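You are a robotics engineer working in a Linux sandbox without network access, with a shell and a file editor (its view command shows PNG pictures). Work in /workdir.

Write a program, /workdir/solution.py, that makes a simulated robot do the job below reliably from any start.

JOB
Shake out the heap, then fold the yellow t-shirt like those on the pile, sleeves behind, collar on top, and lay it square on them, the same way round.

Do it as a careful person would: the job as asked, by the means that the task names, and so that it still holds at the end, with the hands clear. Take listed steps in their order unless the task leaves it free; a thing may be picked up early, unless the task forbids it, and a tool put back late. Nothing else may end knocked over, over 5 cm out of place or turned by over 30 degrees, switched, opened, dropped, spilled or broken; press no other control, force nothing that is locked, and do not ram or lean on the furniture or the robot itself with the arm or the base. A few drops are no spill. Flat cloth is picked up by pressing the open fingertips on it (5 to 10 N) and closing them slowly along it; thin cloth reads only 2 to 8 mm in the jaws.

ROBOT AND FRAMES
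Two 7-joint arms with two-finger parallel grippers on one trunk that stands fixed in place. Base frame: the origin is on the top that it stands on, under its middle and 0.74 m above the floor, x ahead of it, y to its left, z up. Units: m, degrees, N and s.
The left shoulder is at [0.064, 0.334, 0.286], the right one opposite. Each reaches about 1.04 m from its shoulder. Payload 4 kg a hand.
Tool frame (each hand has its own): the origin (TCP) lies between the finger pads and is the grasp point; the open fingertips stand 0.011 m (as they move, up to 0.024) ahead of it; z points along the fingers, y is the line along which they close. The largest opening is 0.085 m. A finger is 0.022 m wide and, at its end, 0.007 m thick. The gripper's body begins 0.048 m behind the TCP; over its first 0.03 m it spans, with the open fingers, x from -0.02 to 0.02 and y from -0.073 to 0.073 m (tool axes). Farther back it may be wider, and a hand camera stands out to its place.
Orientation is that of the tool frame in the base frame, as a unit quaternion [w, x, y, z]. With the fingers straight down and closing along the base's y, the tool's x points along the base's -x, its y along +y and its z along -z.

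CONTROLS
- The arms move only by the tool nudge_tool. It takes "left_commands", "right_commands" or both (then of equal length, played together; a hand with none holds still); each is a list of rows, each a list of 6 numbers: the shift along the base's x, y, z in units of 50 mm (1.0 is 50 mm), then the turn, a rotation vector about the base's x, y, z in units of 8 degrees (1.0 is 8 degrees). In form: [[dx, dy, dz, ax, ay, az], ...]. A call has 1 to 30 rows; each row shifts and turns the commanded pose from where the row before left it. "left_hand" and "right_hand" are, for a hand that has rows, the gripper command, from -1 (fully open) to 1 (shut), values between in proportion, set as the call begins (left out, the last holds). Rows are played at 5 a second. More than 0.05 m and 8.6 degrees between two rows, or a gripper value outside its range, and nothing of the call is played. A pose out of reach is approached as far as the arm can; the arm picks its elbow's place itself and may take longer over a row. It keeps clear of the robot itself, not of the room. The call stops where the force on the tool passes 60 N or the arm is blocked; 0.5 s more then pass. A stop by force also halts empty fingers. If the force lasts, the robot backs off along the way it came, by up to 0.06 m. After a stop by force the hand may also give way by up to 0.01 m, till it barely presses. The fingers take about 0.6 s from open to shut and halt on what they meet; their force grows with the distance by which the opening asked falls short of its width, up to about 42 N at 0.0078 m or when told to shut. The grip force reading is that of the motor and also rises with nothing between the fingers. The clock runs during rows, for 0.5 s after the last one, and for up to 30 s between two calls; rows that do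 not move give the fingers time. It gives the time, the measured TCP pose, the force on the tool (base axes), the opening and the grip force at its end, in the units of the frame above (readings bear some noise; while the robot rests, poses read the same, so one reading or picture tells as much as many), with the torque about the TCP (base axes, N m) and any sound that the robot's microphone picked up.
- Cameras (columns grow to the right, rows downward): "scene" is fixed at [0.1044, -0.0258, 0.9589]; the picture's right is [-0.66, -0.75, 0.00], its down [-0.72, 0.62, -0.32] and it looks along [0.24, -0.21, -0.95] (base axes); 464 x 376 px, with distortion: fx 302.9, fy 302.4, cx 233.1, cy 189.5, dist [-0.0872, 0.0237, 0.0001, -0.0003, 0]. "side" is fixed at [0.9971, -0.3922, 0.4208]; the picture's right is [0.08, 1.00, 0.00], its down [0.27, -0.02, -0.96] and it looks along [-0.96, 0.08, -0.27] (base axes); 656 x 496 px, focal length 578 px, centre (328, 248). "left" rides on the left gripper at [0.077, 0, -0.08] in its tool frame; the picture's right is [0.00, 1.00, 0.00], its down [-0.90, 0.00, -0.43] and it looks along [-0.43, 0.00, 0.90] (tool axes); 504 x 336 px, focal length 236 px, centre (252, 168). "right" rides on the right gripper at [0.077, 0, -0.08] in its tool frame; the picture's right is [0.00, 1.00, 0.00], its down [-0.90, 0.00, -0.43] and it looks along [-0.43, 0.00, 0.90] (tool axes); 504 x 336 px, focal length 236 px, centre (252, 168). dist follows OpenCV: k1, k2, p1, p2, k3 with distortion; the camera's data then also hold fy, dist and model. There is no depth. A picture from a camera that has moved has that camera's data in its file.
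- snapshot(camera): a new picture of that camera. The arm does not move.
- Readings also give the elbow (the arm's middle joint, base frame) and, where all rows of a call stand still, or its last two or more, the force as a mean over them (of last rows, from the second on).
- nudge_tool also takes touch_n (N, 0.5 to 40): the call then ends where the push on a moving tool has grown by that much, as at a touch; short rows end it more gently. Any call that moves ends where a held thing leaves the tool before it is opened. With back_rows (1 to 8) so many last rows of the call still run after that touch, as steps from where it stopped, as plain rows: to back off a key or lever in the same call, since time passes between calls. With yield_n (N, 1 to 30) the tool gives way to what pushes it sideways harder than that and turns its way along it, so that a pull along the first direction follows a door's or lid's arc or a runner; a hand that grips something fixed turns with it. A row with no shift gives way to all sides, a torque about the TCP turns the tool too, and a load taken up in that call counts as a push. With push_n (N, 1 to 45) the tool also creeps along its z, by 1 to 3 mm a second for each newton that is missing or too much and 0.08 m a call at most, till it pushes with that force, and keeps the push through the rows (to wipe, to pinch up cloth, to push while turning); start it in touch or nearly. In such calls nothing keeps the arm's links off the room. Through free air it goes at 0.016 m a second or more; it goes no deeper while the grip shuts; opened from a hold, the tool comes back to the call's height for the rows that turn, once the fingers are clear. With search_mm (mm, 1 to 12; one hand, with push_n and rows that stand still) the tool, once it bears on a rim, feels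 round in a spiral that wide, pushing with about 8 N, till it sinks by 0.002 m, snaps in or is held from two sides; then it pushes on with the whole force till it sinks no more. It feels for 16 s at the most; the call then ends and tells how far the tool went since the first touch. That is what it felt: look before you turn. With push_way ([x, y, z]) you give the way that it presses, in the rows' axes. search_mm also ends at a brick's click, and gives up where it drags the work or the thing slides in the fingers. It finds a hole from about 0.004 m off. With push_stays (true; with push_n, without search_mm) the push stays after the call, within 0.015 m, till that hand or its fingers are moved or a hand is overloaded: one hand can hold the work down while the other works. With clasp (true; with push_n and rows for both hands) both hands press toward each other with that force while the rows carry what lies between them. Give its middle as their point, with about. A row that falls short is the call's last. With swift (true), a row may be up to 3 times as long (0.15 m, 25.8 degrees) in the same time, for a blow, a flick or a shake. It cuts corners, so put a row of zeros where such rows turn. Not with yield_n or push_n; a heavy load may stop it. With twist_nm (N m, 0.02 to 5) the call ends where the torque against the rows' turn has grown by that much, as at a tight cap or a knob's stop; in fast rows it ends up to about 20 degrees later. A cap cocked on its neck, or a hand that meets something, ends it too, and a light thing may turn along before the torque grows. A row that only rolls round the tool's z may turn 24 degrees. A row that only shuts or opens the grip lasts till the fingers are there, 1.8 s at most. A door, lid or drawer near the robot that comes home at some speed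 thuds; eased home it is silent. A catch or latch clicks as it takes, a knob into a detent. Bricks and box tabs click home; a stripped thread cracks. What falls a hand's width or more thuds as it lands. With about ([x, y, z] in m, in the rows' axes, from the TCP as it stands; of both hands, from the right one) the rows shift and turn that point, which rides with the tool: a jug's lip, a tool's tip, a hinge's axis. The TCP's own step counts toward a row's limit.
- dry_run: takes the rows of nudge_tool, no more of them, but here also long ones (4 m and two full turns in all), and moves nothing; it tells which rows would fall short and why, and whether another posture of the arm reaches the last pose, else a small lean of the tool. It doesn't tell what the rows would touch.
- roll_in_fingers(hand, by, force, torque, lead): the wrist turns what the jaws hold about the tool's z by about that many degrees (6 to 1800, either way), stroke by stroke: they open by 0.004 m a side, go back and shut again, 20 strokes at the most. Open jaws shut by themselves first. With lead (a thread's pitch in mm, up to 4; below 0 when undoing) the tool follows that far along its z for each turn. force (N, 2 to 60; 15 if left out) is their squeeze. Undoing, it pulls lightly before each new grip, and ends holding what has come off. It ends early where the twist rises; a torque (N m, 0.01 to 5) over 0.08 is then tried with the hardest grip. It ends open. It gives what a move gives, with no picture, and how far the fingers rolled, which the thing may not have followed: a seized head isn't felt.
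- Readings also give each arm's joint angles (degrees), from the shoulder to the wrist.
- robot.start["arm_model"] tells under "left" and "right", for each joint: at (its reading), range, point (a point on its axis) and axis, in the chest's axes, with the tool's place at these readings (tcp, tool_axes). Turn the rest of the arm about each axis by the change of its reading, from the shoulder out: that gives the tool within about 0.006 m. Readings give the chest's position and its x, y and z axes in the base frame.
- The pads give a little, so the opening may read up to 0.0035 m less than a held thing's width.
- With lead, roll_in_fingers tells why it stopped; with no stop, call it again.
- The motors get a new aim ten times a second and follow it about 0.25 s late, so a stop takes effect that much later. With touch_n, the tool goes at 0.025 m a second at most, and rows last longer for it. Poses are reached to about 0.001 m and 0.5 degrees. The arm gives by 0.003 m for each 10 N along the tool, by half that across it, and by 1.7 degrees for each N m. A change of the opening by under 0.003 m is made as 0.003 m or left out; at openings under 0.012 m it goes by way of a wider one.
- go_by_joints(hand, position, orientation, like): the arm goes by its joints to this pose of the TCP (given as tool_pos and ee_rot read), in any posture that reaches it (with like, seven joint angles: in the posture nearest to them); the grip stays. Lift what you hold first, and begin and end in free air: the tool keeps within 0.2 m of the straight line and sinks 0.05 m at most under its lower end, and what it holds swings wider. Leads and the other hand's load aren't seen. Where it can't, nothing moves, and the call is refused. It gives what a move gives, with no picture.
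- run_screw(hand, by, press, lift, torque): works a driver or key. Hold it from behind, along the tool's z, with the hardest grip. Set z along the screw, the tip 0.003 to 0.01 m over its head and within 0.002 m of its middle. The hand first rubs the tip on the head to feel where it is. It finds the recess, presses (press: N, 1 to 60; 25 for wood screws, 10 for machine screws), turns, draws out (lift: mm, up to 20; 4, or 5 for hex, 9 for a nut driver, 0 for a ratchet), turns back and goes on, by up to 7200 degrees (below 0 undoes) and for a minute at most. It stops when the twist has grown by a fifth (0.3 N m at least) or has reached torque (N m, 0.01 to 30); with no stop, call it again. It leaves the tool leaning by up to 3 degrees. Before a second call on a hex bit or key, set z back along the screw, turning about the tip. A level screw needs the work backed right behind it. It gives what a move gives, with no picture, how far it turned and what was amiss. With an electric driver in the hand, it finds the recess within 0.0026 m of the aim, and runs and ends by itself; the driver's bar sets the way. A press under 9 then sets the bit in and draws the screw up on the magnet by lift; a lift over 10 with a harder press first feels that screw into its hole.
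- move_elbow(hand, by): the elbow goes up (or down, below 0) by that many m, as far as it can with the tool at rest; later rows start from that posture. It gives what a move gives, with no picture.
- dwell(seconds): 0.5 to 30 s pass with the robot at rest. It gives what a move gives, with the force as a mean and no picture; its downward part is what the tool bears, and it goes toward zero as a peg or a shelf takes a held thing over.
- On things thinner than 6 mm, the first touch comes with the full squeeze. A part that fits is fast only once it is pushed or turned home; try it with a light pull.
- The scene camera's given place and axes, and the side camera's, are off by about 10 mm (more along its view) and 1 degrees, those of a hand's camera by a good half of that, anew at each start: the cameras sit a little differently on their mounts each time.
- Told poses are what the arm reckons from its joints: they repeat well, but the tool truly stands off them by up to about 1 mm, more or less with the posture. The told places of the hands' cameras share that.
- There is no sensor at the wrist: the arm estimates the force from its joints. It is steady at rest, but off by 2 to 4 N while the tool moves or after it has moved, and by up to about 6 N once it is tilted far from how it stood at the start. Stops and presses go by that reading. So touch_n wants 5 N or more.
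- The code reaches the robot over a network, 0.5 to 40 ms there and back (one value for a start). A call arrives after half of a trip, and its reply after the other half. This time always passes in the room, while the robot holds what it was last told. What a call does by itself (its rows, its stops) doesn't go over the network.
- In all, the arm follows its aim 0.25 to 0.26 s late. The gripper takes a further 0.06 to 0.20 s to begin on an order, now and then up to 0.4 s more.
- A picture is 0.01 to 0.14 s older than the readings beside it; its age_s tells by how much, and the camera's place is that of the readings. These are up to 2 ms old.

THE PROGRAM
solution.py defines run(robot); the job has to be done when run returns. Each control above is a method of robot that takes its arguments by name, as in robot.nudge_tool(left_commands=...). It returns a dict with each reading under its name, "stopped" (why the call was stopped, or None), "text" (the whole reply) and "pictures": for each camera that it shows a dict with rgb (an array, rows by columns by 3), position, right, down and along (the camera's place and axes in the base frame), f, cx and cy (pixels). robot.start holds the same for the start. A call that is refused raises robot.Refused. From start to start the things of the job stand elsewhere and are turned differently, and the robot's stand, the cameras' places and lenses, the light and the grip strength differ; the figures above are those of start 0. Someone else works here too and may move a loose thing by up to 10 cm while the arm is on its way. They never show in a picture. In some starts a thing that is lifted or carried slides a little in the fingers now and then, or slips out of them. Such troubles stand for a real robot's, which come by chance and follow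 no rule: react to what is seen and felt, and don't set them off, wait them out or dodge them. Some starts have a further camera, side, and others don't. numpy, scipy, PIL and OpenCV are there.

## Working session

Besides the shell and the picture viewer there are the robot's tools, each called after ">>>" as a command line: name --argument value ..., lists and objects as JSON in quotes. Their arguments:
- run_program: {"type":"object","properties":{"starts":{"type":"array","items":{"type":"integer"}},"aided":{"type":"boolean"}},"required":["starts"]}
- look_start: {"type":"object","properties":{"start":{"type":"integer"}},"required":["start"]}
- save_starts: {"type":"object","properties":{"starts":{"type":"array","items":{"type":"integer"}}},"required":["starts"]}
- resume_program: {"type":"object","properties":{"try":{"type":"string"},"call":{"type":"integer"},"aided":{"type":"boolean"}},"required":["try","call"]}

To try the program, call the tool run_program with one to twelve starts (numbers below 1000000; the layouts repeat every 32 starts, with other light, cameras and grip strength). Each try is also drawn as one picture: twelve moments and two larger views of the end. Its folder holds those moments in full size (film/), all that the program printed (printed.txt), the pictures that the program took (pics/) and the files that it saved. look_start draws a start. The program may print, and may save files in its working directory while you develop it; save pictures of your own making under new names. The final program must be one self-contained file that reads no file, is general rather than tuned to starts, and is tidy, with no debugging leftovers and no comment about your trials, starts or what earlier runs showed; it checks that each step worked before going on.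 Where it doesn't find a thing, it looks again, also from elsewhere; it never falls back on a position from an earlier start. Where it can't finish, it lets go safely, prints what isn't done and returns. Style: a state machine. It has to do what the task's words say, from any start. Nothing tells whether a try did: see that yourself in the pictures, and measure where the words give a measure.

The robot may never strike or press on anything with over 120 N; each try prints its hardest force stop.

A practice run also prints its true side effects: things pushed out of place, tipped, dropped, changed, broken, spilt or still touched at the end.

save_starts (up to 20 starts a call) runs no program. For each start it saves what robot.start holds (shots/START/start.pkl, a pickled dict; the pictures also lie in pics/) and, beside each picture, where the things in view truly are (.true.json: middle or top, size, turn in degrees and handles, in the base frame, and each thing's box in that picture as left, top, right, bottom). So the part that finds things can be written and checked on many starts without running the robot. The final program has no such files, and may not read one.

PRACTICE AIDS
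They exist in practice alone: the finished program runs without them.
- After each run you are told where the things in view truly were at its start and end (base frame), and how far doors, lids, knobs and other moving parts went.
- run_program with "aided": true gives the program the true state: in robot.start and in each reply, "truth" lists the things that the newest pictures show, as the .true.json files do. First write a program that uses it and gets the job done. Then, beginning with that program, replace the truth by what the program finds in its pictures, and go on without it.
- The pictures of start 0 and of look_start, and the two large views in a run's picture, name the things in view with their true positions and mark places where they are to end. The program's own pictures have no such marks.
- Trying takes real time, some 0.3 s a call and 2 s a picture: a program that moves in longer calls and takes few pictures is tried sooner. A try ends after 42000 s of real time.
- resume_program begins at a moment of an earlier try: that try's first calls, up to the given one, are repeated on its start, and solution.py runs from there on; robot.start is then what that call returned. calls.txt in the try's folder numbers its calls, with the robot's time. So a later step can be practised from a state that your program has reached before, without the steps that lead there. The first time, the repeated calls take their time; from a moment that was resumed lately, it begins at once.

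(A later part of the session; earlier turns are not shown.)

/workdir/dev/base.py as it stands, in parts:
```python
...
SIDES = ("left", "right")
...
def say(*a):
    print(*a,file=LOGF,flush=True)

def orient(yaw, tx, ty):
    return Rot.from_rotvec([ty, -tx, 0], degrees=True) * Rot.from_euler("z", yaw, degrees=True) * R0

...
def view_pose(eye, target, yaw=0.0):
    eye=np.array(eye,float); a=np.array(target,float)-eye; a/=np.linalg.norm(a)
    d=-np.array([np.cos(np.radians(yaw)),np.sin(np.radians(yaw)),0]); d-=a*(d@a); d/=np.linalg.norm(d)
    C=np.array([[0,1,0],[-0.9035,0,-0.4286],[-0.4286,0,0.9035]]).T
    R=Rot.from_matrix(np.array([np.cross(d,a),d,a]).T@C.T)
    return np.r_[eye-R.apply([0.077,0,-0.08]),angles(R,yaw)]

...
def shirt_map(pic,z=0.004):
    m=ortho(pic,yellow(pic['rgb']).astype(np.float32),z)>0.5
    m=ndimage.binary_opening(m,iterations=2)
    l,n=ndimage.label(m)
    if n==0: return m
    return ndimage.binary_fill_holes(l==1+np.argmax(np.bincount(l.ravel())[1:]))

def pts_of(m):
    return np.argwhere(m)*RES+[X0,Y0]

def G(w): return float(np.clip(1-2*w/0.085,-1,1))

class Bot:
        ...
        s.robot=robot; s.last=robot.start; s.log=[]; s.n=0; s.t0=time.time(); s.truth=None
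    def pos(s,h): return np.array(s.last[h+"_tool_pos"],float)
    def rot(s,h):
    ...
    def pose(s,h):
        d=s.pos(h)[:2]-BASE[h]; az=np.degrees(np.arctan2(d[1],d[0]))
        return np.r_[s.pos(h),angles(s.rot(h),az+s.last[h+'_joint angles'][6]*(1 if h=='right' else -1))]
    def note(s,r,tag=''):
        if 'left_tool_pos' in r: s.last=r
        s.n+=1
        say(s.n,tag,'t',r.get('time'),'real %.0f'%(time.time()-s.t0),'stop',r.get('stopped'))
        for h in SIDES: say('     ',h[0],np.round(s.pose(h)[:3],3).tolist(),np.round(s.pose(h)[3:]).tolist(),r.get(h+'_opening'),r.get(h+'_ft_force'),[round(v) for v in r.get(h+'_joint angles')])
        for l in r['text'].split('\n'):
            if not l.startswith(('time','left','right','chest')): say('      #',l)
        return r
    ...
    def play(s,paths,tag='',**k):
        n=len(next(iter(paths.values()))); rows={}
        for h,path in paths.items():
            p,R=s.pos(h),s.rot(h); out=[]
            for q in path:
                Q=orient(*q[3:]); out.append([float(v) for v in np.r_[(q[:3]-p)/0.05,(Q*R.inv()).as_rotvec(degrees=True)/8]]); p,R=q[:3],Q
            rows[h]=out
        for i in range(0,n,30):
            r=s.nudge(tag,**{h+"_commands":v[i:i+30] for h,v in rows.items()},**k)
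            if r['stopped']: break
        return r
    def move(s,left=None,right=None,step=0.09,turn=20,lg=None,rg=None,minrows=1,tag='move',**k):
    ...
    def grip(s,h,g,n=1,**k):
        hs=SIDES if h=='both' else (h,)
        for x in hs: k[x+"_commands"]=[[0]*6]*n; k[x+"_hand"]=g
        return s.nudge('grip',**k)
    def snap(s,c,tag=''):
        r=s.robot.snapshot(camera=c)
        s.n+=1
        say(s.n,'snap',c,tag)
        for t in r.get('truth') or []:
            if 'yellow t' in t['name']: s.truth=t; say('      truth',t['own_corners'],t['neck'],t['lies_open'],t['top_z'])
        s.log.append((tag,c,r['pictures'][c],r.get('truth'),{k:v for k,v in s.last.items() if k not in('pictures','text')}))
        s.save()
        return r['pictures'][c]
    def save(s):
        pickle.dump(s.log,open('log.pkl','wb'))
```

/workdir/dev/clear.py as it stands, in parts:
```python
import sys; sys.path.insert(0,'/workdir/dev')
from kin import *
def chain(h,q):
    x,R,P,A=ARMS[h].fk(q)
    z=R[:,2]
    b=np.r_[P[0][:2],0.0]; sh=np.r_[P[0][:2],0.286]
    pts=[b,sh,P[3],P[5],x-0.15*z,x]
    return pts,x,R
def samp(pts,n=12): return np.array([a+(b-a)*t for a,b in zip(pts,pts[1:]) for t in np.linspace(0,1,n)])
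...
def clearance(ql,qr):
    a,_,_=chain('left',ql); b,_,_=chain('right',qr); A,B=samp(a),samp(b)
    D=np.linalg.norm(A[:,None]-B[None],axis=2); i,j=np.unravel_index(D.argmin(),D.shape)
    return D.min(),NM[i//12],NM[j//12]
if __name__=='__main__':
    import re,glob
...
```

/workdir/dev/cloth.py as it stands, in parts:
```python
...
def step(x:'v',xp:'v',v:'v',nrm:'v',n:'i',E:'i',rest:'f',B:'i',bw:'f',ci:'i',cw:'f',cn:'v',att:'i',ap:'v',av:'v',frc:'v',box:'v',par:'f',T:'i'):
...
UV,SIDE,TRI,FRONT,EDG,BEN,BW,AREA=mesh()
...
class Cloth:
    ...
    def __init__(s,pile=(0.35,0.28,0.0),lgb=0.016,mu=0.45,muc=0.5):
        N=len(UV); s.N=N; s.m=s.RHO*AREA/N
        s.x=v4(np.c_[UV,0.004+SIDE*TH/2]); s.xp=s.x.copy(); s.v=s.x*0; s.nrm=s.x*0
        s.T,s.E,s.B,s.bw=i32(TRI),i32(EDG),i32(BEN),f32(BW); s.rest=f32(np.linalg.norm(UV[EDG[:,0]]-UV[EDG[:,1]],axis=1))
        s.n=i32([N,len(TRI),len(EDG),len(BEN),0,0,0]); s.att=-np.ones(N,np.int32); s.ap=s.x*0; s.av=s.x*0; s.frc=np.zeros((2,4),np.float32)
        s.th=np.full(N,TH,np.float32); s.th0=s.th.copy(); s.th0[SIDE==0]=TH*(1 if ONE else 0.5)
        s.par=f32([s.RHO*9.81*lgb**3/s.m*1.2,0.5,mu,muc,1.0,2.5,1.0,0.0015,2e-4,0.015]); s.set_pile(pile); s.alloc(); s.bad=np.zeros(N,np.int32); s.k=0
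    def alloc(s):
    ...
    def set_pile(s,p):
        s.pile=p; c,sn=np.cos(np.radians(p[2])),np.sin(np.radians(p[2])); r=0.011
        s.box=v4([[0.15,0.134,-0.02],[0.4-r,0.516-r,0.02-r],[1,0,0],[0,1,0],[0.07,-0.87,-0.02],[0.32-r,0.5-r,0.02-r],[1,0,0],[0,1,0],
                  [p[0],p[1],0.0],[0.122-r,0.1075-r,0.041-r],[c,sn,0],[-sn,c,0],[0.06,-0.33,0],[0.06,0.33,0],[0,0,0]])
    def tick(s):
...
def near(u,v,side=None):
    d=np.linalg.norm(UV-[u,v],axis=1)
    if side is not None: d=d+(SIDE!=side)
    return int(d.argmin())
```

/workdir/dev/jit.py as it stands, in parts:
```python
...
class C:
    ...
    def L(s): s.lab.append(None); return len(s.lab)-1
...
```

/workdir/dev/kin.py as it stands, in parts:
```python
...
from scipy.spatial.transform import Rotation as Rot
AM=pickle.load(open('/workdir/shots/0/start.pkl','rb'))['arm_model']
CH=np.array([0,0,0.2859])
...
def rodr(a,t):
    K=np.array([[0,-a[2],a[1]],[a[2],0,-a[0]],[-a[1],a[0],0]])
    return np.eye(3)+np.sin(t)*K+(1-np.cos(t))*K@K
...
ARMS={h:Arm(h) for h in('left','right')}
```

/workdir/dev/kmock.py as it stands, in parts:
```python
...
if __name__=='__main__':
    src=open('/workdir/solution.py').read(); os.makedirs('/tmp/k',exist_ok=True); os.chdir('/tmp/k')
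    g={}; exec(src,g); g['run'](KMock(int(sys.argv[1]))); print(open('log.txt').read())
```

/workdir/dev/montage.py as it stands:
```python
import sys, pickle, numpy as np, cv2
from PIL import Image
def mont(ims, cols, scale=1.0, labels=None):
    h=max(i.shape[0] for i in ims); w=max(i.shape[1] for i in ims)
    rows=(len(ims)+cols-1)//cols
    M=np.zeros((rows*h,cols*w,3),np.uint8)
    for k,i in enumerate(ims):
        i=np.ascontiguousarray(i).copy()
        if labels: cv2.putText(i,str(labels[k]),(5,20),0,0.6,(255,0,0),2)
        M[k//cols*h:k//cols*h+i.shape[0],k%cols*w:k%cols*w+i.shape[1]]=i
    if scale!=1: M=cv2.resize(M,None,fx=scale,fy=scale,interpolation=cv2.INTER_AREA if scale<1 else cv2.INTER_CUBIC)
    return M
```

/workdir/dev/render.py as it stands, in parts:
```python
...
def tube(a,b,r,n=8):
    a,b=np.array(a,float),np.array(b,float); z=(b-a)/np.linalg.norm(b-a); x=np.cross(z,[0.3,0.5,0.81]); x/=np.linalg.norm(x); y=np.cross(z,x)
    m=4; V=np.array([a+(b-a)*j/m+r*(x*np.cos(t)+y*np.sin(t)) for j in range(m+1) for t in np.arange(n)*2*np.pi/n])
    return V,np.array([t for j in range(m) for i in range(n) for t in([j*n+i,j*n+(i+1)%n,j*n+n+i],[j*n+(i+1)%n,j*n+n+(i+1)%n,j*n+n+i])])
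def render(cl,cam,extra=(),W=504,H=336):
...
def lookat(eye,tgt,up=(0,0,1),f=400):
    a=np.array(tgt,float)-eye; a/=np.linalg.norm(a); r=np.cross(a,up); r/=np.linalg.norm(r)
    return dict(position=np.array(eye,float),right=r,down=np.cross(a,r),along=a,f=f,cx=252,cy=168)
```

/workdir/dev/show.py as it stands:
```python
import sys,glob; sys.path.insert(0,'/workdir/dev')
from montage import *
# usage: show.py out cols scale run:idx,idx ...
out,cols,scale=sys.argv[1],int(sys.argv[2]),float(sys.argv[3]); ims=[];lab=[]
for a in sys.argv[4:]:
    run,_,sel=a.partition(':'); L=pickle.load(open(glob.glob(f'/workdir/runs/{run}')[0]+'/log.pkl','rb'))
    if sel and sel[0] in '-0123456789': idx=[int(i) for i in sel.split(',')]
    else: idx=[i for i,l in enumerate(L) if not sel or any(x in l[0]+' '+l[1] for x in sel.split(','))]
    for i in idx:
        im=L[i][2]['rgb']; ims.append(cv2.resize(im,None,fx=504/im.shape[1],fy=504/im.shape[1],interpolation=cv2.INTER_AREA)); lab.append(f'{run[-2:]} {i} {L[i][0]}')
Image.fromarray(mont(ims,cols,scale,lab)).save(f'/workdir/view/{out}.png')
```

View /workdir/view/a.png

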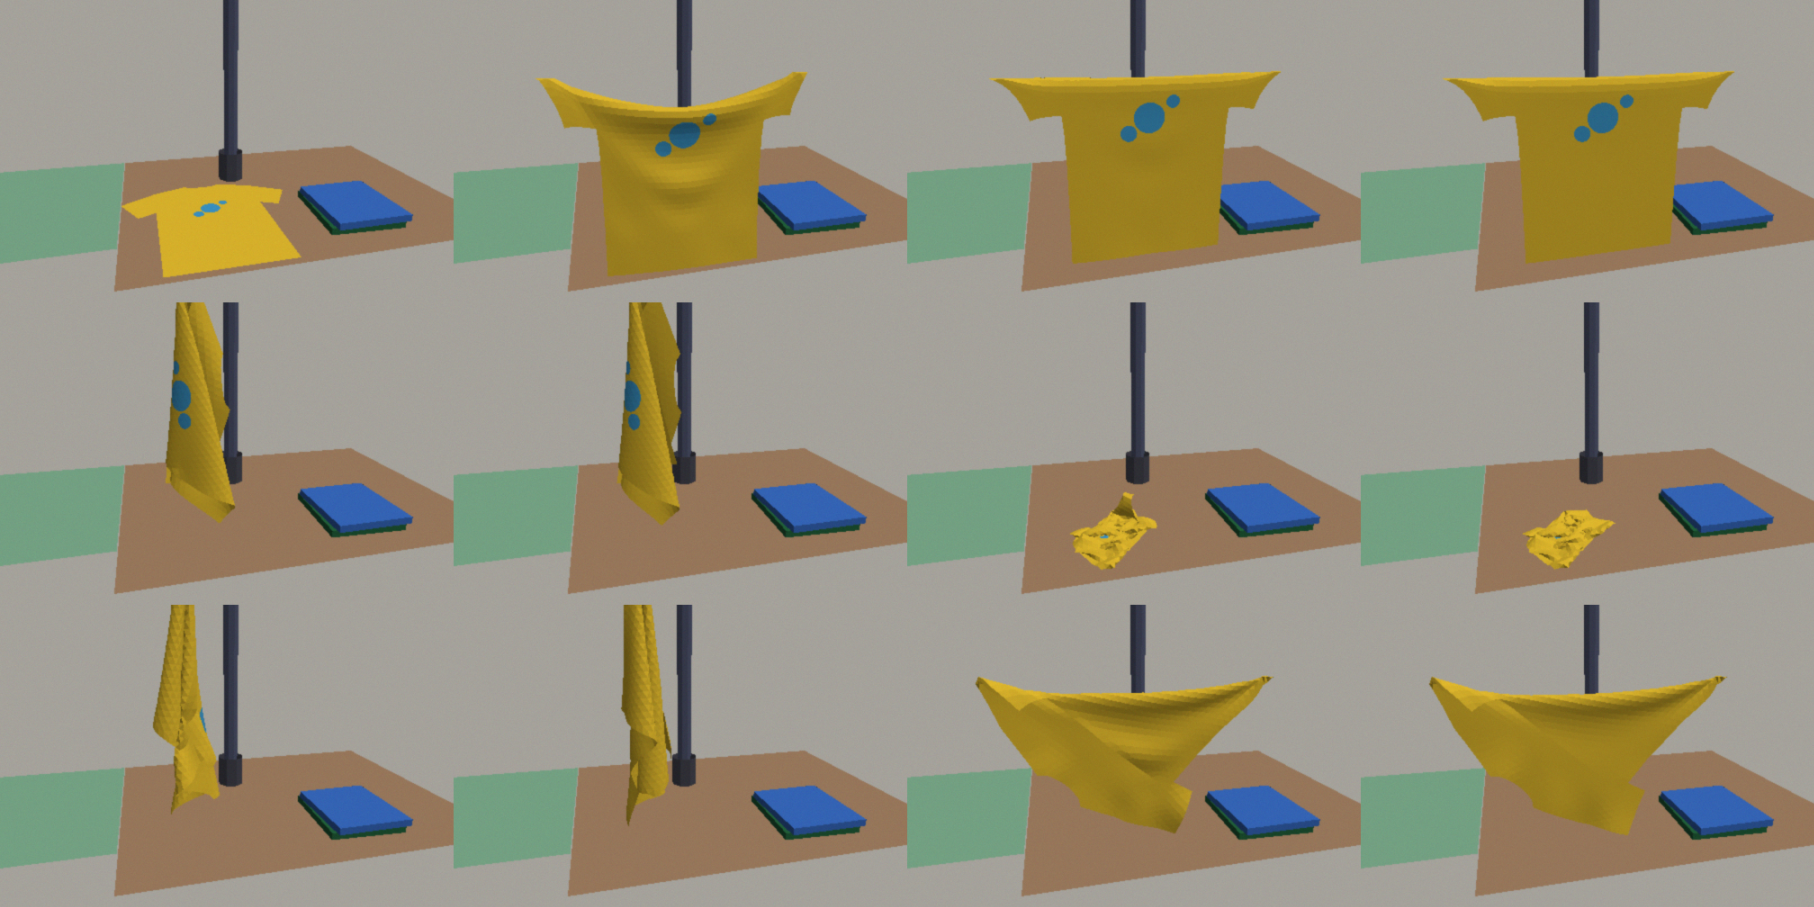

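```bash
cd /workdir; sed -i 's/0.0015,2e-4,0.015\]/0.0015,2e-4,0.05]/' dev/cloth.py
cat > dev/mock.py <<'E'
"""python3 dev/mock.py PROG SEED INIT [NAME]; INIT: heap | tips | side | file.pkl"""
import sys,pickle,os,time,copy; sys.path.insert(0,'/workdir/dev')
from kin import *
from render import *
from clear import chain,clearance,samp
from montage import mont,Image
class Refused(Exception): pass
HS=('left','right')
CAMR=np.array([[0,1,0],[-0.9035,0,-0.4286],[-0.4286,0,0.9035]])
def tipz(w): return 0.024-0.013*(w/0.085)**2.4
def obox(p,R,c,h):
    V=np.array([[a,b,d] for a in(-1,1) for b in(-1,1) for d in(-1,1)])*h+c
    return V@R.T+p,np.array([[1,5,7],[1,7,3],[0,1,3],[0,3,2],[4,6,7],[4,7,5],[0,4,5],[0,5,1],[2,3,7],[2,7,6],[0,2,6],[0,6,4]])
class Mock:
    Refused=Refused
    def __init__(s,seed):
        st=pickle.load(open(f'/workdir/shots/{seed%32}/start.pkl','rb')); s.rs=rs=np.random.RandomState(seed)
        s.q={h:np.radians(st[h+'_joint angles']) for h in HS}; s.t=0; s.w={h:0.085 for h in HS}; s.wc=dict(s.w)
        s.c=Cloth((rs.uniform(0.29,0.39),rs.uniform(0.205,0.33),rs.uniform(-15,25)),lgb=float(os.environ.get('LGB',0.015)))
        s.hold={h:None for h in HS}; s.film=[]; s.F=np.zeros((2,3)); s.warn=[]; s.am=st['arm_model']
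        e=float(os.environ.get('CAMERR',1)); s.cerr={h:(rs.randn(3)*0.003*e,Rot.from_rotvec(rs.randn(3)*0.33*e,degrees=True).as_matrix()) for h in HS}
        s.view=lookat([1.05,-0.2,0.85],[0.36,-0.07,0.1],f=400); s.sleep=0
    def fk(s,h): return ARMS[h].fk(s.q[h])[:2]
    def bodies(s,skip=None):
        out=[]
        for h in HS:
            pts,p,R=chain(h,s.q[h]); w=max(s.w[h],0.003); z=tipz(w)
            for sg in(-1,1):
                out.append((obox(p,R,[0,sg*(w/2+0.0035),z-0.019],[0.011,0.0035,0.019]),(50,50,52)))
                for k in range(3): out.append((obox(p,R,[0,sg*(w/2+0.012+0.006*k),z-0.04-0.012*k],[0.014,0.007,0.007]),(40,40,42)))
            if h!=skip:
                out.append((tube(p-0.05*R[:,2],p-0.15*R[:,2],0.04),(40,40,42))); out.append((obox(p,R,[0.077,0,-0.1],[0.012,0.02,0.02]),(40,40,42)))
            for k,(a,b) in enumerate(zip(pts[:4],pts[1:5])):
                if h!=skip or k<3: out.append((tube(a,b,0.044),(215,215,215)))
        return out
    def truth(s):
        x=s.c.x[:,:3].astype(float); r=lambda u,v:x[near(u,v)].round(3).tolist(); px,py,pa=s.c.pile
        return [dict(name='yellow t-shirt',own_corners=[r(-0.161,0),r(0.161,0),r(0.264,0.377),r(-0.264,0.377)],neck=r(0,0.46),lies_open=0,top_z=round(x[:,2].max(),3),centre=x.mean(0).tolist()),
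                dict(name='folded blue t-shirt',centre=[px,py,0.031],yaw=pa+90)]
    def read(s,text='',stop=None):
        r={'time':round(s.t,1),'stopped':stop,'text':text,'pictures':{},'truth':s.truth(),'arm_model':s.am}
        for k,h in enumerate(HS):
            p,R,P,_=ARMS[h].fk(s.q[h]); x,y,z,w=Rot.from_matrix(R).as_quat(); f=s.F[k]*np.array([3,3,1])+s.rs.randn(3)*0.3
            r.update({h+'_tool_pos':list(p),h+'_ee_rot':[w,x,y,z],h+'_joint angles':list(np.degrees(s.q[h])),h+'_opening':round(s.w[h],4),h+'_ft_force':f.round(1).tolist(),h+'_elbow':list(P[3]),h+'_grip_force':0})
        return r
    def capture(s,h):
        p,R=s.fk(h); L=(s.c.x[:,:3]-p)@R; w=s.w[h]; z=tipz(w)
        low=s.c.x[:,2]<0.06; pressed=s.pressed.get(h)
        m=(np.abs(L[:,0])<0.013)&(np.abs(L[:,1])<w/2+0.005)&(L[:,2]>-0.03)&(L[:,2]<z+(0.02 if pressed else 0.002))&(s.c.att<0)
        if not m.any(): return
        L0=L[m]; L1=L0.copy(); y=L0[:,1]; mid=(y.max()+y.min())/2; half=(y.max()-y.min())/2
        L1[:,1]=np.sign(y-mid)*0.001
        if pressed: L1[:,2]=0.022-(half-np.abs(y-mid))+np.minimum(L0[:,2]-L0[:,2].max(),0)
        s.hold[h]=[np.where(m)[0],L0,L1,w,min(0.01,0.0015+0.0003*m.sum())]; s.c.att[m]=HS.index(h); s.c.ap[m]=s.c.x[m]
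    def run(s,goal,T,speed=0.14):
        n=int(round(T*100)); a={h:s.fk(h) for h in HS}
        for h,(p,R) in goal.items(): s.q[h]=ARMS[h].step(s.q[h],p,R,iters=6)
        b={h:s.fk(h) for h in HS}; rv={h:Rot.from_matrix(b[h][1]@a[h][1].T).as_rotvec() for h in HS}; F=0
        for i in range(n):
            for h in HS:
                H=s.hold[h]; lo=H[4] if H else 0; to=max(s.wc[h],lo); s.w[h]+=np.clip(to-s.w[h],-speed*0.01,0.0014)
                if H and s.wc[h]>0.012 and s.w[h]>lo+0.006: s.c.att[H[0]]=-1; s.hold[h]=H=None
                if H:
                    t=(i+1)/n; ang=np.linalg.norm(rv[h]); R=rodr(rv[h]/max(ang,1e-9),ang*t)@a[h][1]; p=a[h][0]+(b[h][0]-a[h][0])*t
                    s.sm[h]=(p,R) if h not in s.sm else (s.sm[h][0]*0.88+0.12*p,s.sm[h][1]*0.88+0.12*R); p,R=s.sm[h]
                    f=np.clip((H[3]-s.w[h])/max(H[3]-lo,1e-6),0,1) if s.wc[h]<=0.012 else 1
                    X=(H[1]+(H[2]-H[1])*f)@R.T+p; X[:,2]=np.maximum(X[:,2],0.001); s.c.av[H[0],:3]=(X-s.c.ap[H[0],:3])/20; s.sleep=0
                else: s.sm.pop(h,None)
            if s.sleep<60: F=s.c.tick(); s.sleep=s.sleep+1 if np.abs(s.c.v).mean()<0.004 else 0; s.F=s.F*0.8+0.2*F
        s.t+=T
        d=clearance(s.q['left'],s.q['right'])
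        if d[0]<0.11: s.txt.add('ARMS %.2f %s %s'%d)
        for h in HS:
            pts,p,R=chain(h,s.q[h]); S=np.r_[samp(pts[2:]),[p+R@[0.085,0,-0.09]]]
            if np.hypot(S[:,0],S[:,1]).min()<0.09: s.txt.add('POLE '+h)
            lo=S[S[:,2]<0.35]
            if len(lo) and np.linalg.norm(lo[:,:2]-pts[0][:2],axis=1).min()<0.11: s.txt.add('OWNBASE '+h)
            if p[2]+R[2,2]*tipz(s.w[h])<s.ground(p)-0.004: s.txt.add('GROUND '+h)
    sm={}
    def ground(s,p):
        px,py,pa=s.c.pile; d=Rot.from_euler('z',-pa,degrees=True).apply([p[0]-px,p[1]-py,0])
        return 0.041 if abs(d[0])<0.125 and abs(d[1])<0.11 else 0 if p[0]<0.56 else -1
    def nudge_tool(s,**k):
        s.txt=set(); s.pressed={}; s.sm=dict(s.sm); rows={h:np.array(k[h+'_commands'],float) for h in HS if k.get(h+'_commands') is not None}
        n={len(v) for v in rows.values()}; assert len(n)==1; n=n.pop(); assert 1<=n<=30
        m=3 if k.get('swift') else 1; goal={h:s.fk(h) for h in rows}; closing=False
        assert not(k.get('swift') and 'push_n' in k)
        for h,v in rows.items():
            if np.linalg.norm(v[:,:3],axis=1).max()>m or np.linalg.norm(v[:,3:],axis=1).max()*8>8.6*m: raise Refused('row too long')
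            if 'push_n' in k:
                p,R=goal[h]; d=(p[2]-max(s.ground(p),0)-0.003)/-R[2,2]-tipz(s.w[h])
                if d<0.02 and s.ground(p)>=0: goal[h]=(p+R[:,2]*d,R); s.pressed[h]=True
        if 'push_n' in k: s.run(goal,0.1)
        for h in rows:
            if k.get(h+'_hand') is not None:
                g=k[h+'_hand']; assert -1<=g<=1; s.wc[h]=0.085*(1-g)/2
                if s.wc[h]<0.01 and not s.hold[h] and s.w[h]>0.012: s.capture(h); closing=True
        worst=0
        for i in range(n):
            for h,v in rows.items(): p,R=goal[h]; goal[h]=(p+v[i,:3]*0.05,Rot.from_rotvec(v[i,3:]*8,degrees=True).as_matrix()@R)
            s.run(goal,0.2,0.06)
            for h in rows:
                x,Q=s.fk(h); e=np.linalg.norm(x-goal[h][0])+0.3*Rot.from_matrix(goal[h][1]@Q.T).magnitude()
                if e>0.004: s.txt.add('SHORT %s %.2f'%(h,e))
            if os.environ.get('FILM') and i%int(os.environ['FILM'])==1: s.frame()
        if closing: s.run({},1.2,0.06)
        s.run({},0.5); s.frame(); s.warn+=[(round(s.t,1),t) for t in sorted(s.txt)[-3:]]
        return s.read('\n'.join(sorted(s.txt)[-3:]))
    def dwell(s,seconds):
        s.txt=set(); s.run({},seconds); return s.read()
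    def go_by_joints(s,hand,position,orientation,like=None):
        s.txt=set(); w,x,y,z=orientation; R=Rot.from_quat([x,y,z,w]).as_matrix()
        s.q[hand]=ARMS[hand].step(np.radians(like) if like is not None else s.q[hand],np.array(position),R,iters=40); s.run({},2.0); return s.read()
    def frame(s): s.film.append((s.t,cv2.imencode('.jpg',render(s.c,s.view,s.bodies()))[1]))
    def snapshot(s,camera):
        r=s.read()
        if camera in HS:
            p,R=s.fk(camera); dp,dR=s.cerr[camera]
            mk=lambda o,Q:dict(position=p+R@o,right=R@Q[0],down=R@Q[1],along=R@Q[2],f=235.8,cx=252,cy=168)
            pic=mk(np.array([0.077,0,-0.08]),CAMR); pic['rgb']=render(s.c,mk(np.array([0.077,0,-0.08])+dp,CAMR@dR),s.bodies(camera))
        else:
            pic=lookat([0.1,-0.02,0.96],[0.33,-0.1,0],(1,0,0),300) if camera=='scene' else lookat([1,-0.39,0.42],[0,-0.31,0.14],f=440); pic['rgb']=render(s.c,pic,s.bodies())
        r['pictures']={camera:pic}; return r
    def place(s,h,pose):
        p0,R0_=s.fk(h); R=orient(*pose[3:]).as_matrix(); rv=Rot.from_matrix(R@R0_.T).as_rotvec()
        d=p0[:2]-[0.06,0.33 if h=='left' else -0.33]; yaw=np.degrees(np.arctan2(d[1],d[0])+s.q[h][6]*(1 if h=='right' else -1))
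        for t in np.linspace(0,1,30): s.q[h]=ARMS[h].step(s.q[h],p0+(np.array(pose[:3])-p0)*t,orient(yaw+(pose[3]-yaw)*t,pose[4]*t,pose[5]*t).as_matrix())
    def init(s,kind):
        c=s.c; s.txt=set(); s.pressed={}; rs=s.rs; s.sm={}
        if kind=='heap':
            R=Rot.random(random_state=rs); c.x[:,:3]=R.apply(np.c_[UV-[0,0.24],SIDE*TH/2])*0.9+[0.31,-0.15,0.36]
            k=rs.randint(c.N); c.att[k]=0; c.ap[k]=c.x[k]; c.av[k,:3]=([0.31,-0.15,0.62]-c.x[k,:3])/1000
            for i in range(150):
                if i==50: c.av[:]=0
                c.tick()
            c.av[k,:3]=np.array([0,0,-0.5])/3000
            for i in range(150): c.tick()
            c.att[:]=-1
            for i in range(60): c.tick()
            return
        if kind=='tips': pl,pr=[0.55,0.147,0.45,-21,30,-1],[0.55,-0.373,0.449,20,30,1]; ul,ur=np.array([0.25,0.372]),np.array([-0.25,0.372])
        sg=1
        s.place('left',pl); s.place('right',pr)
        e=(ul-ur)/np.linalg.norm(ul-ur); n=np.array([e[1],-e[0]]); n*=np.sign((np.array([0,0.24])-ul)@n)
        a=(UV-(ul+ur)/2)@e; b=(UV-ul)@n
        c.x[:,:3]=np.c_[0.56+np.maximum(-b,0),(pl[1]+pr[1])/2+a,0.44-np.maximum(b,0)]
        for h,u in(('left',ul),('right',ur)):
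            m=np.linalg.norm(UV-u,axis=1)<0.016; p,R=s.fk(h); L=(c.x[m,:3]-p)@R; L1=L-L.mean(0)+[0,0,0.015]
            s.hold[h]=[np.where(m)[0],L1,L1,0.05,0.003]; c.att[m]=HS.index(h); c.ap[m]=c.x[m]; s.w[h]=0.003; s.wc[h]=0
        s.run({},1.0); s.t=0
    def sheet(s,path,t0=0,cols=6,scale=0.62,mx=36):
        F=[f for f in s.film if f[0]>=t0]; F=[F[int(i)] for i in np.unique(np.linspace(0,len(F)-1,mx).round())]
        Image.fromarray(mont([cv2.imdecode(f[1],1) for f in F],cols,scale,['%.1f'%f[0] for f in F])).save(path)
    def store(s,name):
        f=s.film; s.film=[]; d=dict(s.__dict__); d.pop('start',None); pickle.dump(d,open(f'/workdir/mock/{name}.pkl','wb')); s.film=f
    def verdict(s):
        px,py,pa=s.c.pile; d=Rot.from_euler('z',-pa,degrees=True).apply(s.c.x[:,:3].astype(float)-[px,py,0]); lo,hi=d.min(0),d.max(0)
        return 'x %.3f %.3f (-.122 .122) y %.3f %.3f (.1075) z %.3f %.3f neck %s'%(lo[0],hi[0],lo[1],hi[1],lo[2],hi[2],d[near(0,0.46)].round(3))
if __name__=='__main__':
    prog,seed,init=sys.argv[1],int(sys.argv[2]),sys.argv[3]; name=sys.argv[4] if len(sys.argv)>4 else 'm%d'%seed
    src=open(prog).read(); D=f'/workdir/runs/{name}'; os.makedirs(D,exist_ok=True); os.makedirs('/workdir/mock',exist_ok=True); os.chdir(D)
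    m=Mock(seed)
    if init.endswith('.pkl'): m.__dict__.update(pickle.load(open('/workdir/mock/'+init,'rb'))); m.warn=[]
    else: m.init(init)
    m.start=m.read(); g={'__name__':'solution'}; exec(compile(src,prog,'exec'),g); t=time.time()
    try: g['run'](m)
    finally:
        m.frame(); m.sheet(D+'/film.png'); pickle.dump(m.film,open('film.pkl','wb')); m.store(name)
        print(name,'sim %.0f real %.0f'%(m.t,time.time()-t),m.verdict()); print(m.warn[:14])
E
cat > /tmp/e.py <<'E'
def run(robot):
    b=Bot(robot)
    l,r=b.pose('left'),b.pose('right')
    b.move(left=[l+P(-0.2,0,-0.03),l+P(0.03,0,-0.36)],right=[r+P(-0.2,0,-0.03),r+P(0.03,0,-0.36)],step=0.06)
    b.snap('side','laid'); b.snap('scene','laid'); b.snap('left','laid'); b.snap('right','laid')
E
cat dev/base.py /tmp/e.py > /tmp/p.py; python3 dev/mock.py /tmp/p.py 2 tips m; cat runs/m/log.txt; python3 dev/show.py a 4 0.9 m 006_start2:laid
```

```text
m sim 3 real 2 x -0.069 0.253 (-.122 .122) y -0.620 -0.080 (.1075) z -0.013 0.081 neck [ 0.226 -0.351  0.002]
[]
1 move t 2.7 real 2 stop None
      l [0.58, 0.147, 0.09] [-21.0, 30.0, -1.0] 0.003 [-0.0, -2.1, -0.6] [39, 36, 19, 114, 12, 4, -17]
      r [0.58, -0.373, 0.089] [20.0, 30.0, 1.0] 0.003 [0.1, 1.8, -0.2] [-18, 34, -14, 120, -36, -4, 65]
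      # 
2 snap side laid
      truth [[0.349, -0.27, 0.001], [0.35, 0.046, 0.001], [0.588, 0.159, 0.08], [0.588, -0.385, 0.079]] [0.6, -0.113, 0.002] 0 0.081
3 snap scene laid
      truth [[0.349, -0.27, 0.001], [0.35, 0.046, 0.001], [0.588, 0.159, 0.08], [0.588, -0.385, 0.079]] [0.6, -0.113, 0.002] 0 0.081
4 snap left laid
      truth [[0.349, -0.27, 0.001], [0.35, 0.046, 0.001], [0.588, 0.159, 0.08], [0.588, -0.385, 0.079]] [0.6, -0.113, 0.002] 0 0.081
5 snap right laid
      truth [[0.349, -0.27, 0.001], [0.35, 0.046, 0.001], [0.588, 0.159, 0.08], [0.588, -0.385, 0.079]] [0.6, -0.113, 0.002] 0 0.081
```

View /workdir/view/a.png

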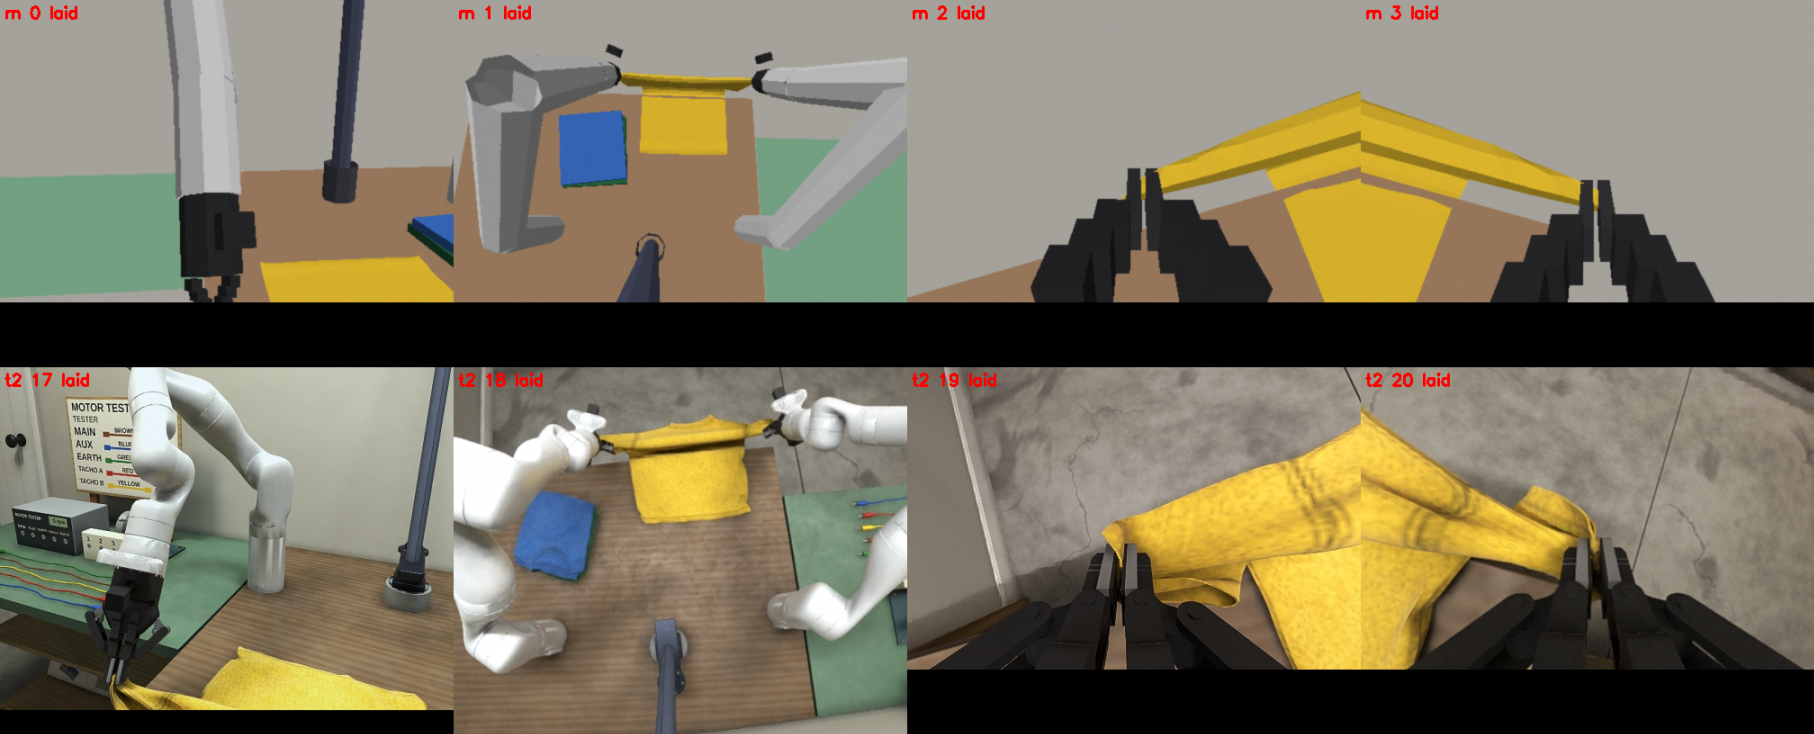

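```bash
cd /workdir; python3 - <<'E'
s=open('dev/mock.py').read()
s=s.replace("s.place('left',pl); s.place('right',pr)\n","s.place('left',pl); s.place('right',pr)\n        s.q={'left':np.radians([52,9,30,79,6,65,-4]),'right':np.radians([-70,23,-91,83,32,68,1])}; s.place('left',pl,0); s.place('right',pr,0); c.set_pile((0.35,0.3,-10))\n")
s=s.replace("def place(s,h,pose):\n","def place(s,h,pose,far=1):\n        if not far: s.q[h]=ARMS[h].step(s.q[h],np.array(pose[:3]),orient(*pose[3:]).as_matrix(),iters=10); return\n")
open('dev/mock.py','w').write(s)
E
cat > dev/exp4.py <<'E'
def unit(deg): return np.array([np.cos(np.radians(deg)),np.sin(np.radians(deg))])
def head(v): return np.degrees(np.arctan2(v[1],v[0]))
class Frame:
    def __init__(s,o,phi): s.o=np.array(o,float); s.phi=phi; s.ev=unit(phi); s.eu=unit(phi-90)
    def xy(s,u,v): return s.o+u*s.eu+v*s.ev
    def uv(s,p): d=np.array(p)[...,:2]-s.o; return np.stack([d@s.eu,d@s.ev],-1)
    def P(s,u,v,z,yaw,tu=0,tv=0): return P(*s.xy(u,v),z,s.phi+yaw,*(tu*s.eu+tv*s.ev))
UP=lambda z:P(0,0,z)
def pinch(b,poses,w=0.04,via={},lift=0.06):
    k={h[0]+'g':G(w) for h in poses}
    b.move(**{h:via.get(h,[])+[p+UP(0.034+lift),p+UP(0.034)] for h,p in poses.items()},**k,tag='approach')
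    hs='both' if len(poses)==2 else list(poses)[0]
    b.grip(hs,G(w),3,push_n=7)
    b.grip(hs,1,2,push_n=7)
def corners(b,tag):
    b.snap('scene',tag); return np.array(b.truth['own_corners'])
def store(b,n):
    if hasattr(b.robot,'store'): b.robot.store(n)
def s_side(b):
    l,r=b.pose('left'),b.pose('right')
    b.move(left=[l+P(-0.31,-0.02,-0.03),l+P(-0.06,-0.02,-0.35)],right=[r+P(-0.31,0.02,-0.03,0,-30),r+P(-0.06,0.02,-0.40,0,-30)],step=0.07)
    b.grip('right',G(0.04),2)
    c=corners(b,'xlay'); d=c[np.argmax(c[:2,1]),:2]
    pinch(b,{'right':P(d[0]+0.013,d[1]-0.013,0,0)},via={'right':[b.pose('right')+UP(0.08)]})
F=Frame((0.38,-0.37),105)
def s_drape(b):
    def both(ur,zr,ul,zl,t,tl=None): return F.P(ur,0.01,zr,-180,t,-5),F.P(ul,0.375,zl,-180,t if tl is None else tl,0)
    r,l=both(0.22,0.36,0.26,0.45,25)
    b.move(right=[b.pose('right')+P(0.05,-0.1,0.25),r,r,r],left=[b.pose('left')+P(0.0,-0.03,0.3),l,l,l])
    b.snap('side','sidehang'); b.snap('scene','sidehang')
    W=[both(0.15,0.29,0.15,0.39,10),both(0.0,0.2,-0.04,0.3,0),both(-0.09,0.10,-0.12,0.21,-15),both(-0.135,0.05,-0.15,0.145,-25)]
    b.move(right=[w[0] for w in W],left=[w[1] for w in W],step=0.05)
    b.snap('side','draped'); b.snap('scene','draped')
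    W=[both(-0.11,0.06,-0.09,0.15,-25),both(-0.08,0.055,-0.02,0.115,-30),both(-0.055,0.035,0.03,0.04,-35)]
    b.move(right=[w[0] for w in W],left=[w[1] for w in W],step=0.035,turn=8)
    b.snap('side','flap'); 
    release(b,F.eu*0.02)
def release(b,d,w=0.03,up=0.1):
    b.grip('both',G(w),2)
    b.move(**{h:[b.pose(h)+P(*d,0.02),b.pose(h)+P(*d,up)] for h in SIDES},tag='clear')
def look(b,tag):
    b.move(left=view_pose([0.42,-0.08,0.55],[0.36,-0.2,0],-75),right=P(0.45,-0.55,0.25,-60))
    b.snap('left',tag); b.snap('side',tag)
    return corners(b,tag)
def s_far(b):
    c=look(b,'flap1'); U=F.uv(c); say('uv',U.round(3).tolist())
    h=U[np.argmax(U[:2,0])]; t=U[2+np.argmax(U[2:,0])]
    h=h+[-0.012,0.012]; t=t+[-0.015,-0.005]
    pinch(b,{'right':F.P(*h,0,-180),'left':F.P(*t,0,-180)},via={'right':[F.P(*h,0.2,-180)],'left':[F.P(*t,0.25,-180)]})
    R,L=[],[]
    for a in (30,60,90,120,150,180):
        cs,sn=np.cos(np.radians(a)),np.sin(np.radians(a))
        R.append(F.P(h[0]-0.047*(1-cs),h[1],0.028+0.03*sn+0.007*a/180,-180,35*a/180))
        L.append(F.P(t[0]-0.143*(1-cs),t[1],0.028+0.1*sn+0.012*a/180,-180,35*a/180))
    b.move(right=R,left=L,step=0.048,turn=8)
    b.snap('side','flap2'); 
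    release(b,-F.eu*0.02)
def s_half(b):
    c=look(b,'strip'); U=F.uv(c); say('uv',U.round(3).tolist())
    n=F.uv(b.truth['neck']); say('neck',n); v=n[1]-0.018; u=n[0]; v0=U[:2,1].mean()
    pr=lambda v,z,tv=0:F.P(u-0.082,v,z,-90,0,tv); pl=lambda v,z,tv=0:F.P(u+0.082,v,z,-90,-20,tv)
    pinch(b,{'right':pr(v,0),'left':pl(v,0)},via={'right':[pr(v-0.2,0.15)],'left':[pl(v,0.25)]})
    tow=0.12; v0+=tow
    W=[(v+0.03,0.07,0),(v+tow,0.08,0),(v+tow-0.05,0.15,0),(v0+0.27,0.19,0),(v0+0.17,0.17,5),(v0+0.07,0.12,10),(v0+0.015,0.045,15)]
    b.move(right=[pr(*w) for w in W],left=[pl(*w) for w in W],step=0.048,turn=8)
    b.snap('side','half')
    release(b,-F.ev*0.02)
def s_carry(b):
    look(b,'packet'); p=F.uv(pts_of(shirt_map(b.log[-3][2],0.012)))
    lo,hi=np.percentile(p,0.5,axis=0),np.percentile(p,99.5,axis=0); say('packet',lo,hi)
    u=(lo[0]+hi[0])/2; v=hi[1]-0.014; length=hi[1]-lo[1]
    pl=lambda f,u,v,z,tv=0:f.P(u-0.078,v,z,-90,0,tv); pr=lambda f,u,v,z,tv=0:f.P(u+0.078,v,z,-90,-20,tv)
    pinch(b,{'right':pr(F,u,v,0),'left':pl(F,u,v,0)},w=0.05,via={'right':[pr(F,u+0.05,v-0.1,0.2)],'left':[pl(F,u,v,0.3)]})
    pile=[t for t in b.log[-1][3] if 'blue t' in t['name']]
    pc,pa=(pile[0]['centre'][:2],pile[0]['yaw']-90) if pile else ((0.35,0.3),-10)
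    T=Frame(pc,pa); W=[(F,u,v-0.03,0.12),(F,u,v-0.12,0.25),(F,u,v-0.14,0.33)]
    m=F.xy(u,v-0.14); e=T.xy(0,-0.1)
    for a in (0.25,0.5,0.75,1): W.append((Frame(m+(e-m)*a+[0.1*np.sin(np.pi*a),0],F.phi+(pa-F.phi)*a),0,0,0.33,-25*a))
    b.move(right=[pr(*w) for w in W],left=[pl(*w) for w in W],step=0.048,turn=8)
    b.snap('side','carried'); b.snap('scene','carried')
    W=[(T,0,-0.1,0.29,-25),(T,0,-0.04,0.24,-25),(T,0,0.04,0.16,-25),(T,0,0.09,0.11,-25),(T,0,0.115,0.08,-30)]
    b.move(right=[pr(*w) for w in W],left=[pl(*w) for w in W],step=0.03,turn=8)
    b.snap('scene','placed')
    release(b,T.ev*0.025,0.04)
    b.move(left=view_pose([pc[0]+0.08,pc[1],0.45],[pc[0]-0.04,pc[1],0],0),right=P(0.5,-0.2,0.25,-60))
    b.snap('left','end'); b.snap('scene','end'); b.snap('side','end')
STAGES=[s_side,s_drape,s_far,s_half,s_carry]
def run(robot):
    import os
    b=Bot(robot); a,z=map(int,os.environ.get('ST','0,5').split(','))
    for k in range(a,z): STAGES[k](b); store(b,'st%d'%(k+1))
E
cat dev/base.py dev/exp4.py > /tmp/p.py; FILM=6 python3 dev/mock.py /tmp/p.py 2 tips m; grep -E "uv|neck|packet|#." runs/m/log.txt | grep -v "# $"
```

```text
m sim 62 real 87 x -0.081 0.173 (-.122 .122) y -0.174 0.139 (.1075) z 0.001 0.065 neck [-0.062 -0.012  0.056]
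[(5.9, 'ARMS 0.10 fore fore'), (28.3, 'SHORT right 0.01'), (28.3, 'SHORT right 0.02'), (28.3, 'SHORT right 0.03'), (29.2, 'ARMS 0.11 fore base'), (29.2, 'POLE left'), (30.1, 'ARMS 0.11 wrist base'), (30.1, 'POLE left'), (30.1, 'SHORT right 0.01'), (41.0, 'SHORT left 0.01'), (41.0, 'SHORT left 0.04'), (41.0, 'SHORT left 0.07'), (42.8, 'SHORT left 0.02'), (42.8, 'SHORT left 0.03')]
      # ARMS 0.10 fore fore
uv [[0.149, -0.01], [-0.078, 0.031], [-0.099, 0.038], [0.215, 0.23]]
      # SHORT right 0.01
      # SHORT right 0.02
      # SHORT right 0.03
      # ARMS 0.11 fore base
      # POLE left
      # ARMS 0.11 wrist base
      # POLE left
      # SHORT right 0.01
uv [[0.154, -0.05], [-0.061, 0.01], [-0.076, 0.042], [-0.114, 0.225]]
neck [0.04611193 0.26095726]
      # SHORT left 0.01
      # SHORT left 0.04
      # SHORT left 0.07
      # SHORT left 0.02
      # SHORT left 0.03
40 snap left packet
41 snap side packet
42 snap scene packet
packet [-0.13761896  0.07171784] [0.10258483 0.29921693]
      # POLE left
      # POLE left
      # POLE left
      # POLE left
```

View /workdir/runs/m/film.png

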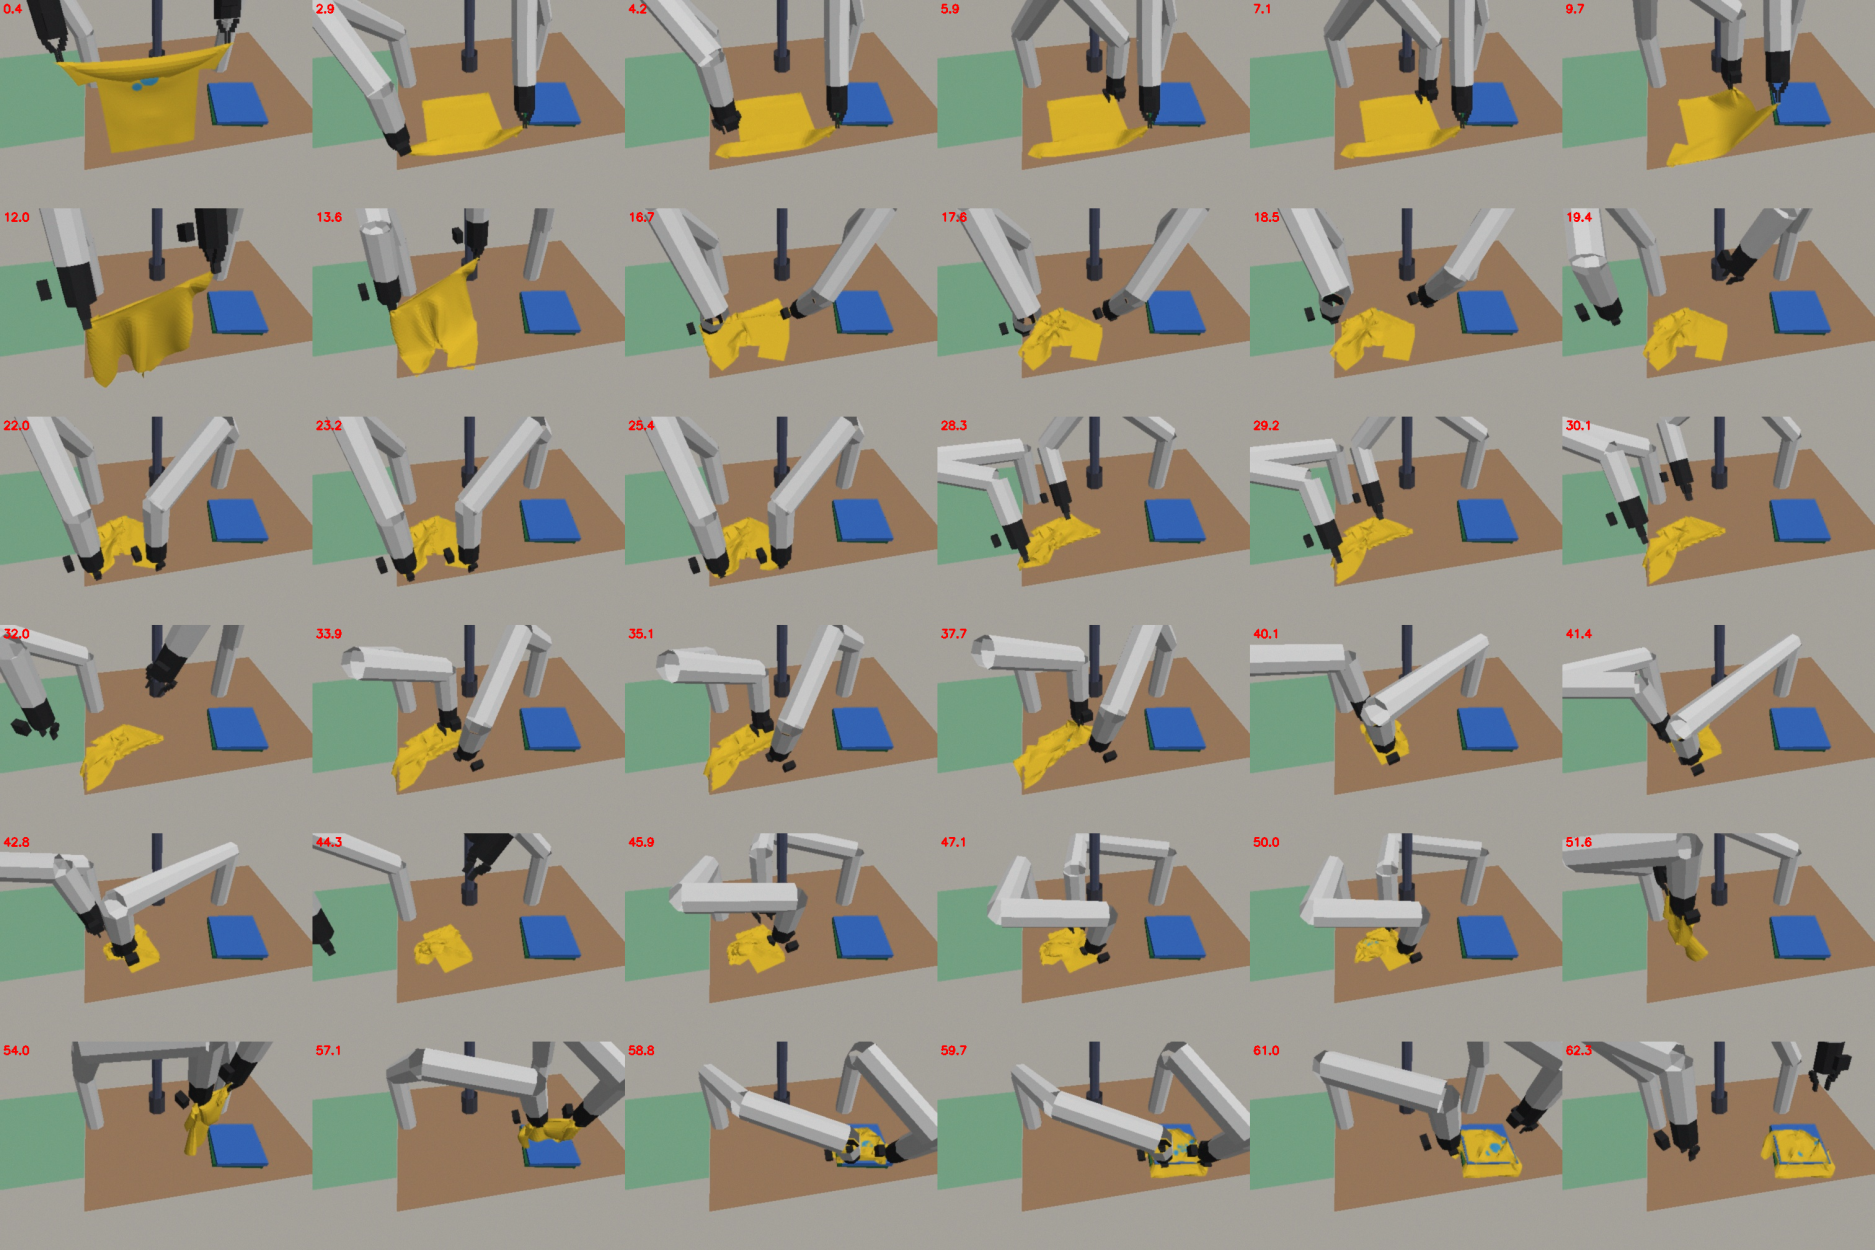

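```bash
cd /workdir; cat > dev/mf.py <<'E'
import sys; sys.path.insert(0,'/workdir/dev')
from montage import *
# mf.py name t0 t1 n cols scale
F=[f for f in pickle.load(open(f'/workdir/runs/{sys.argv[1]}/film.pkl','rb')) if float(sys.argv[2])<=f[0]<=float(sys.argv[3])]
n,cols=int(sys.argv[4]),int(sys.argv[5]); F=[F[int(i)] for i in np.unique(np.linspace(0,len(F)-1,n).round())]
Image.fromarray(mont([cv2.imdecode(f[1],1)[:,70:434] for f in F],cols,float(sys.argv[6]),['%.1f'%f[0] for f in F])).save('/workdir/view/a.png')
E
FILM=2 ST=1,2 python3 dev/mock.py /tmp/p.py 2 st1.pkl m; python3 dev/mf.py m 0 30 15 5 1.0
```

```text
m sim 19 real 12 x -0.048 0.285 (-.122 .122) y -0.679 -0.326 (.1075) z -0.005 0.030 neck [ 0.077 -0.416  0.005]
[]
```

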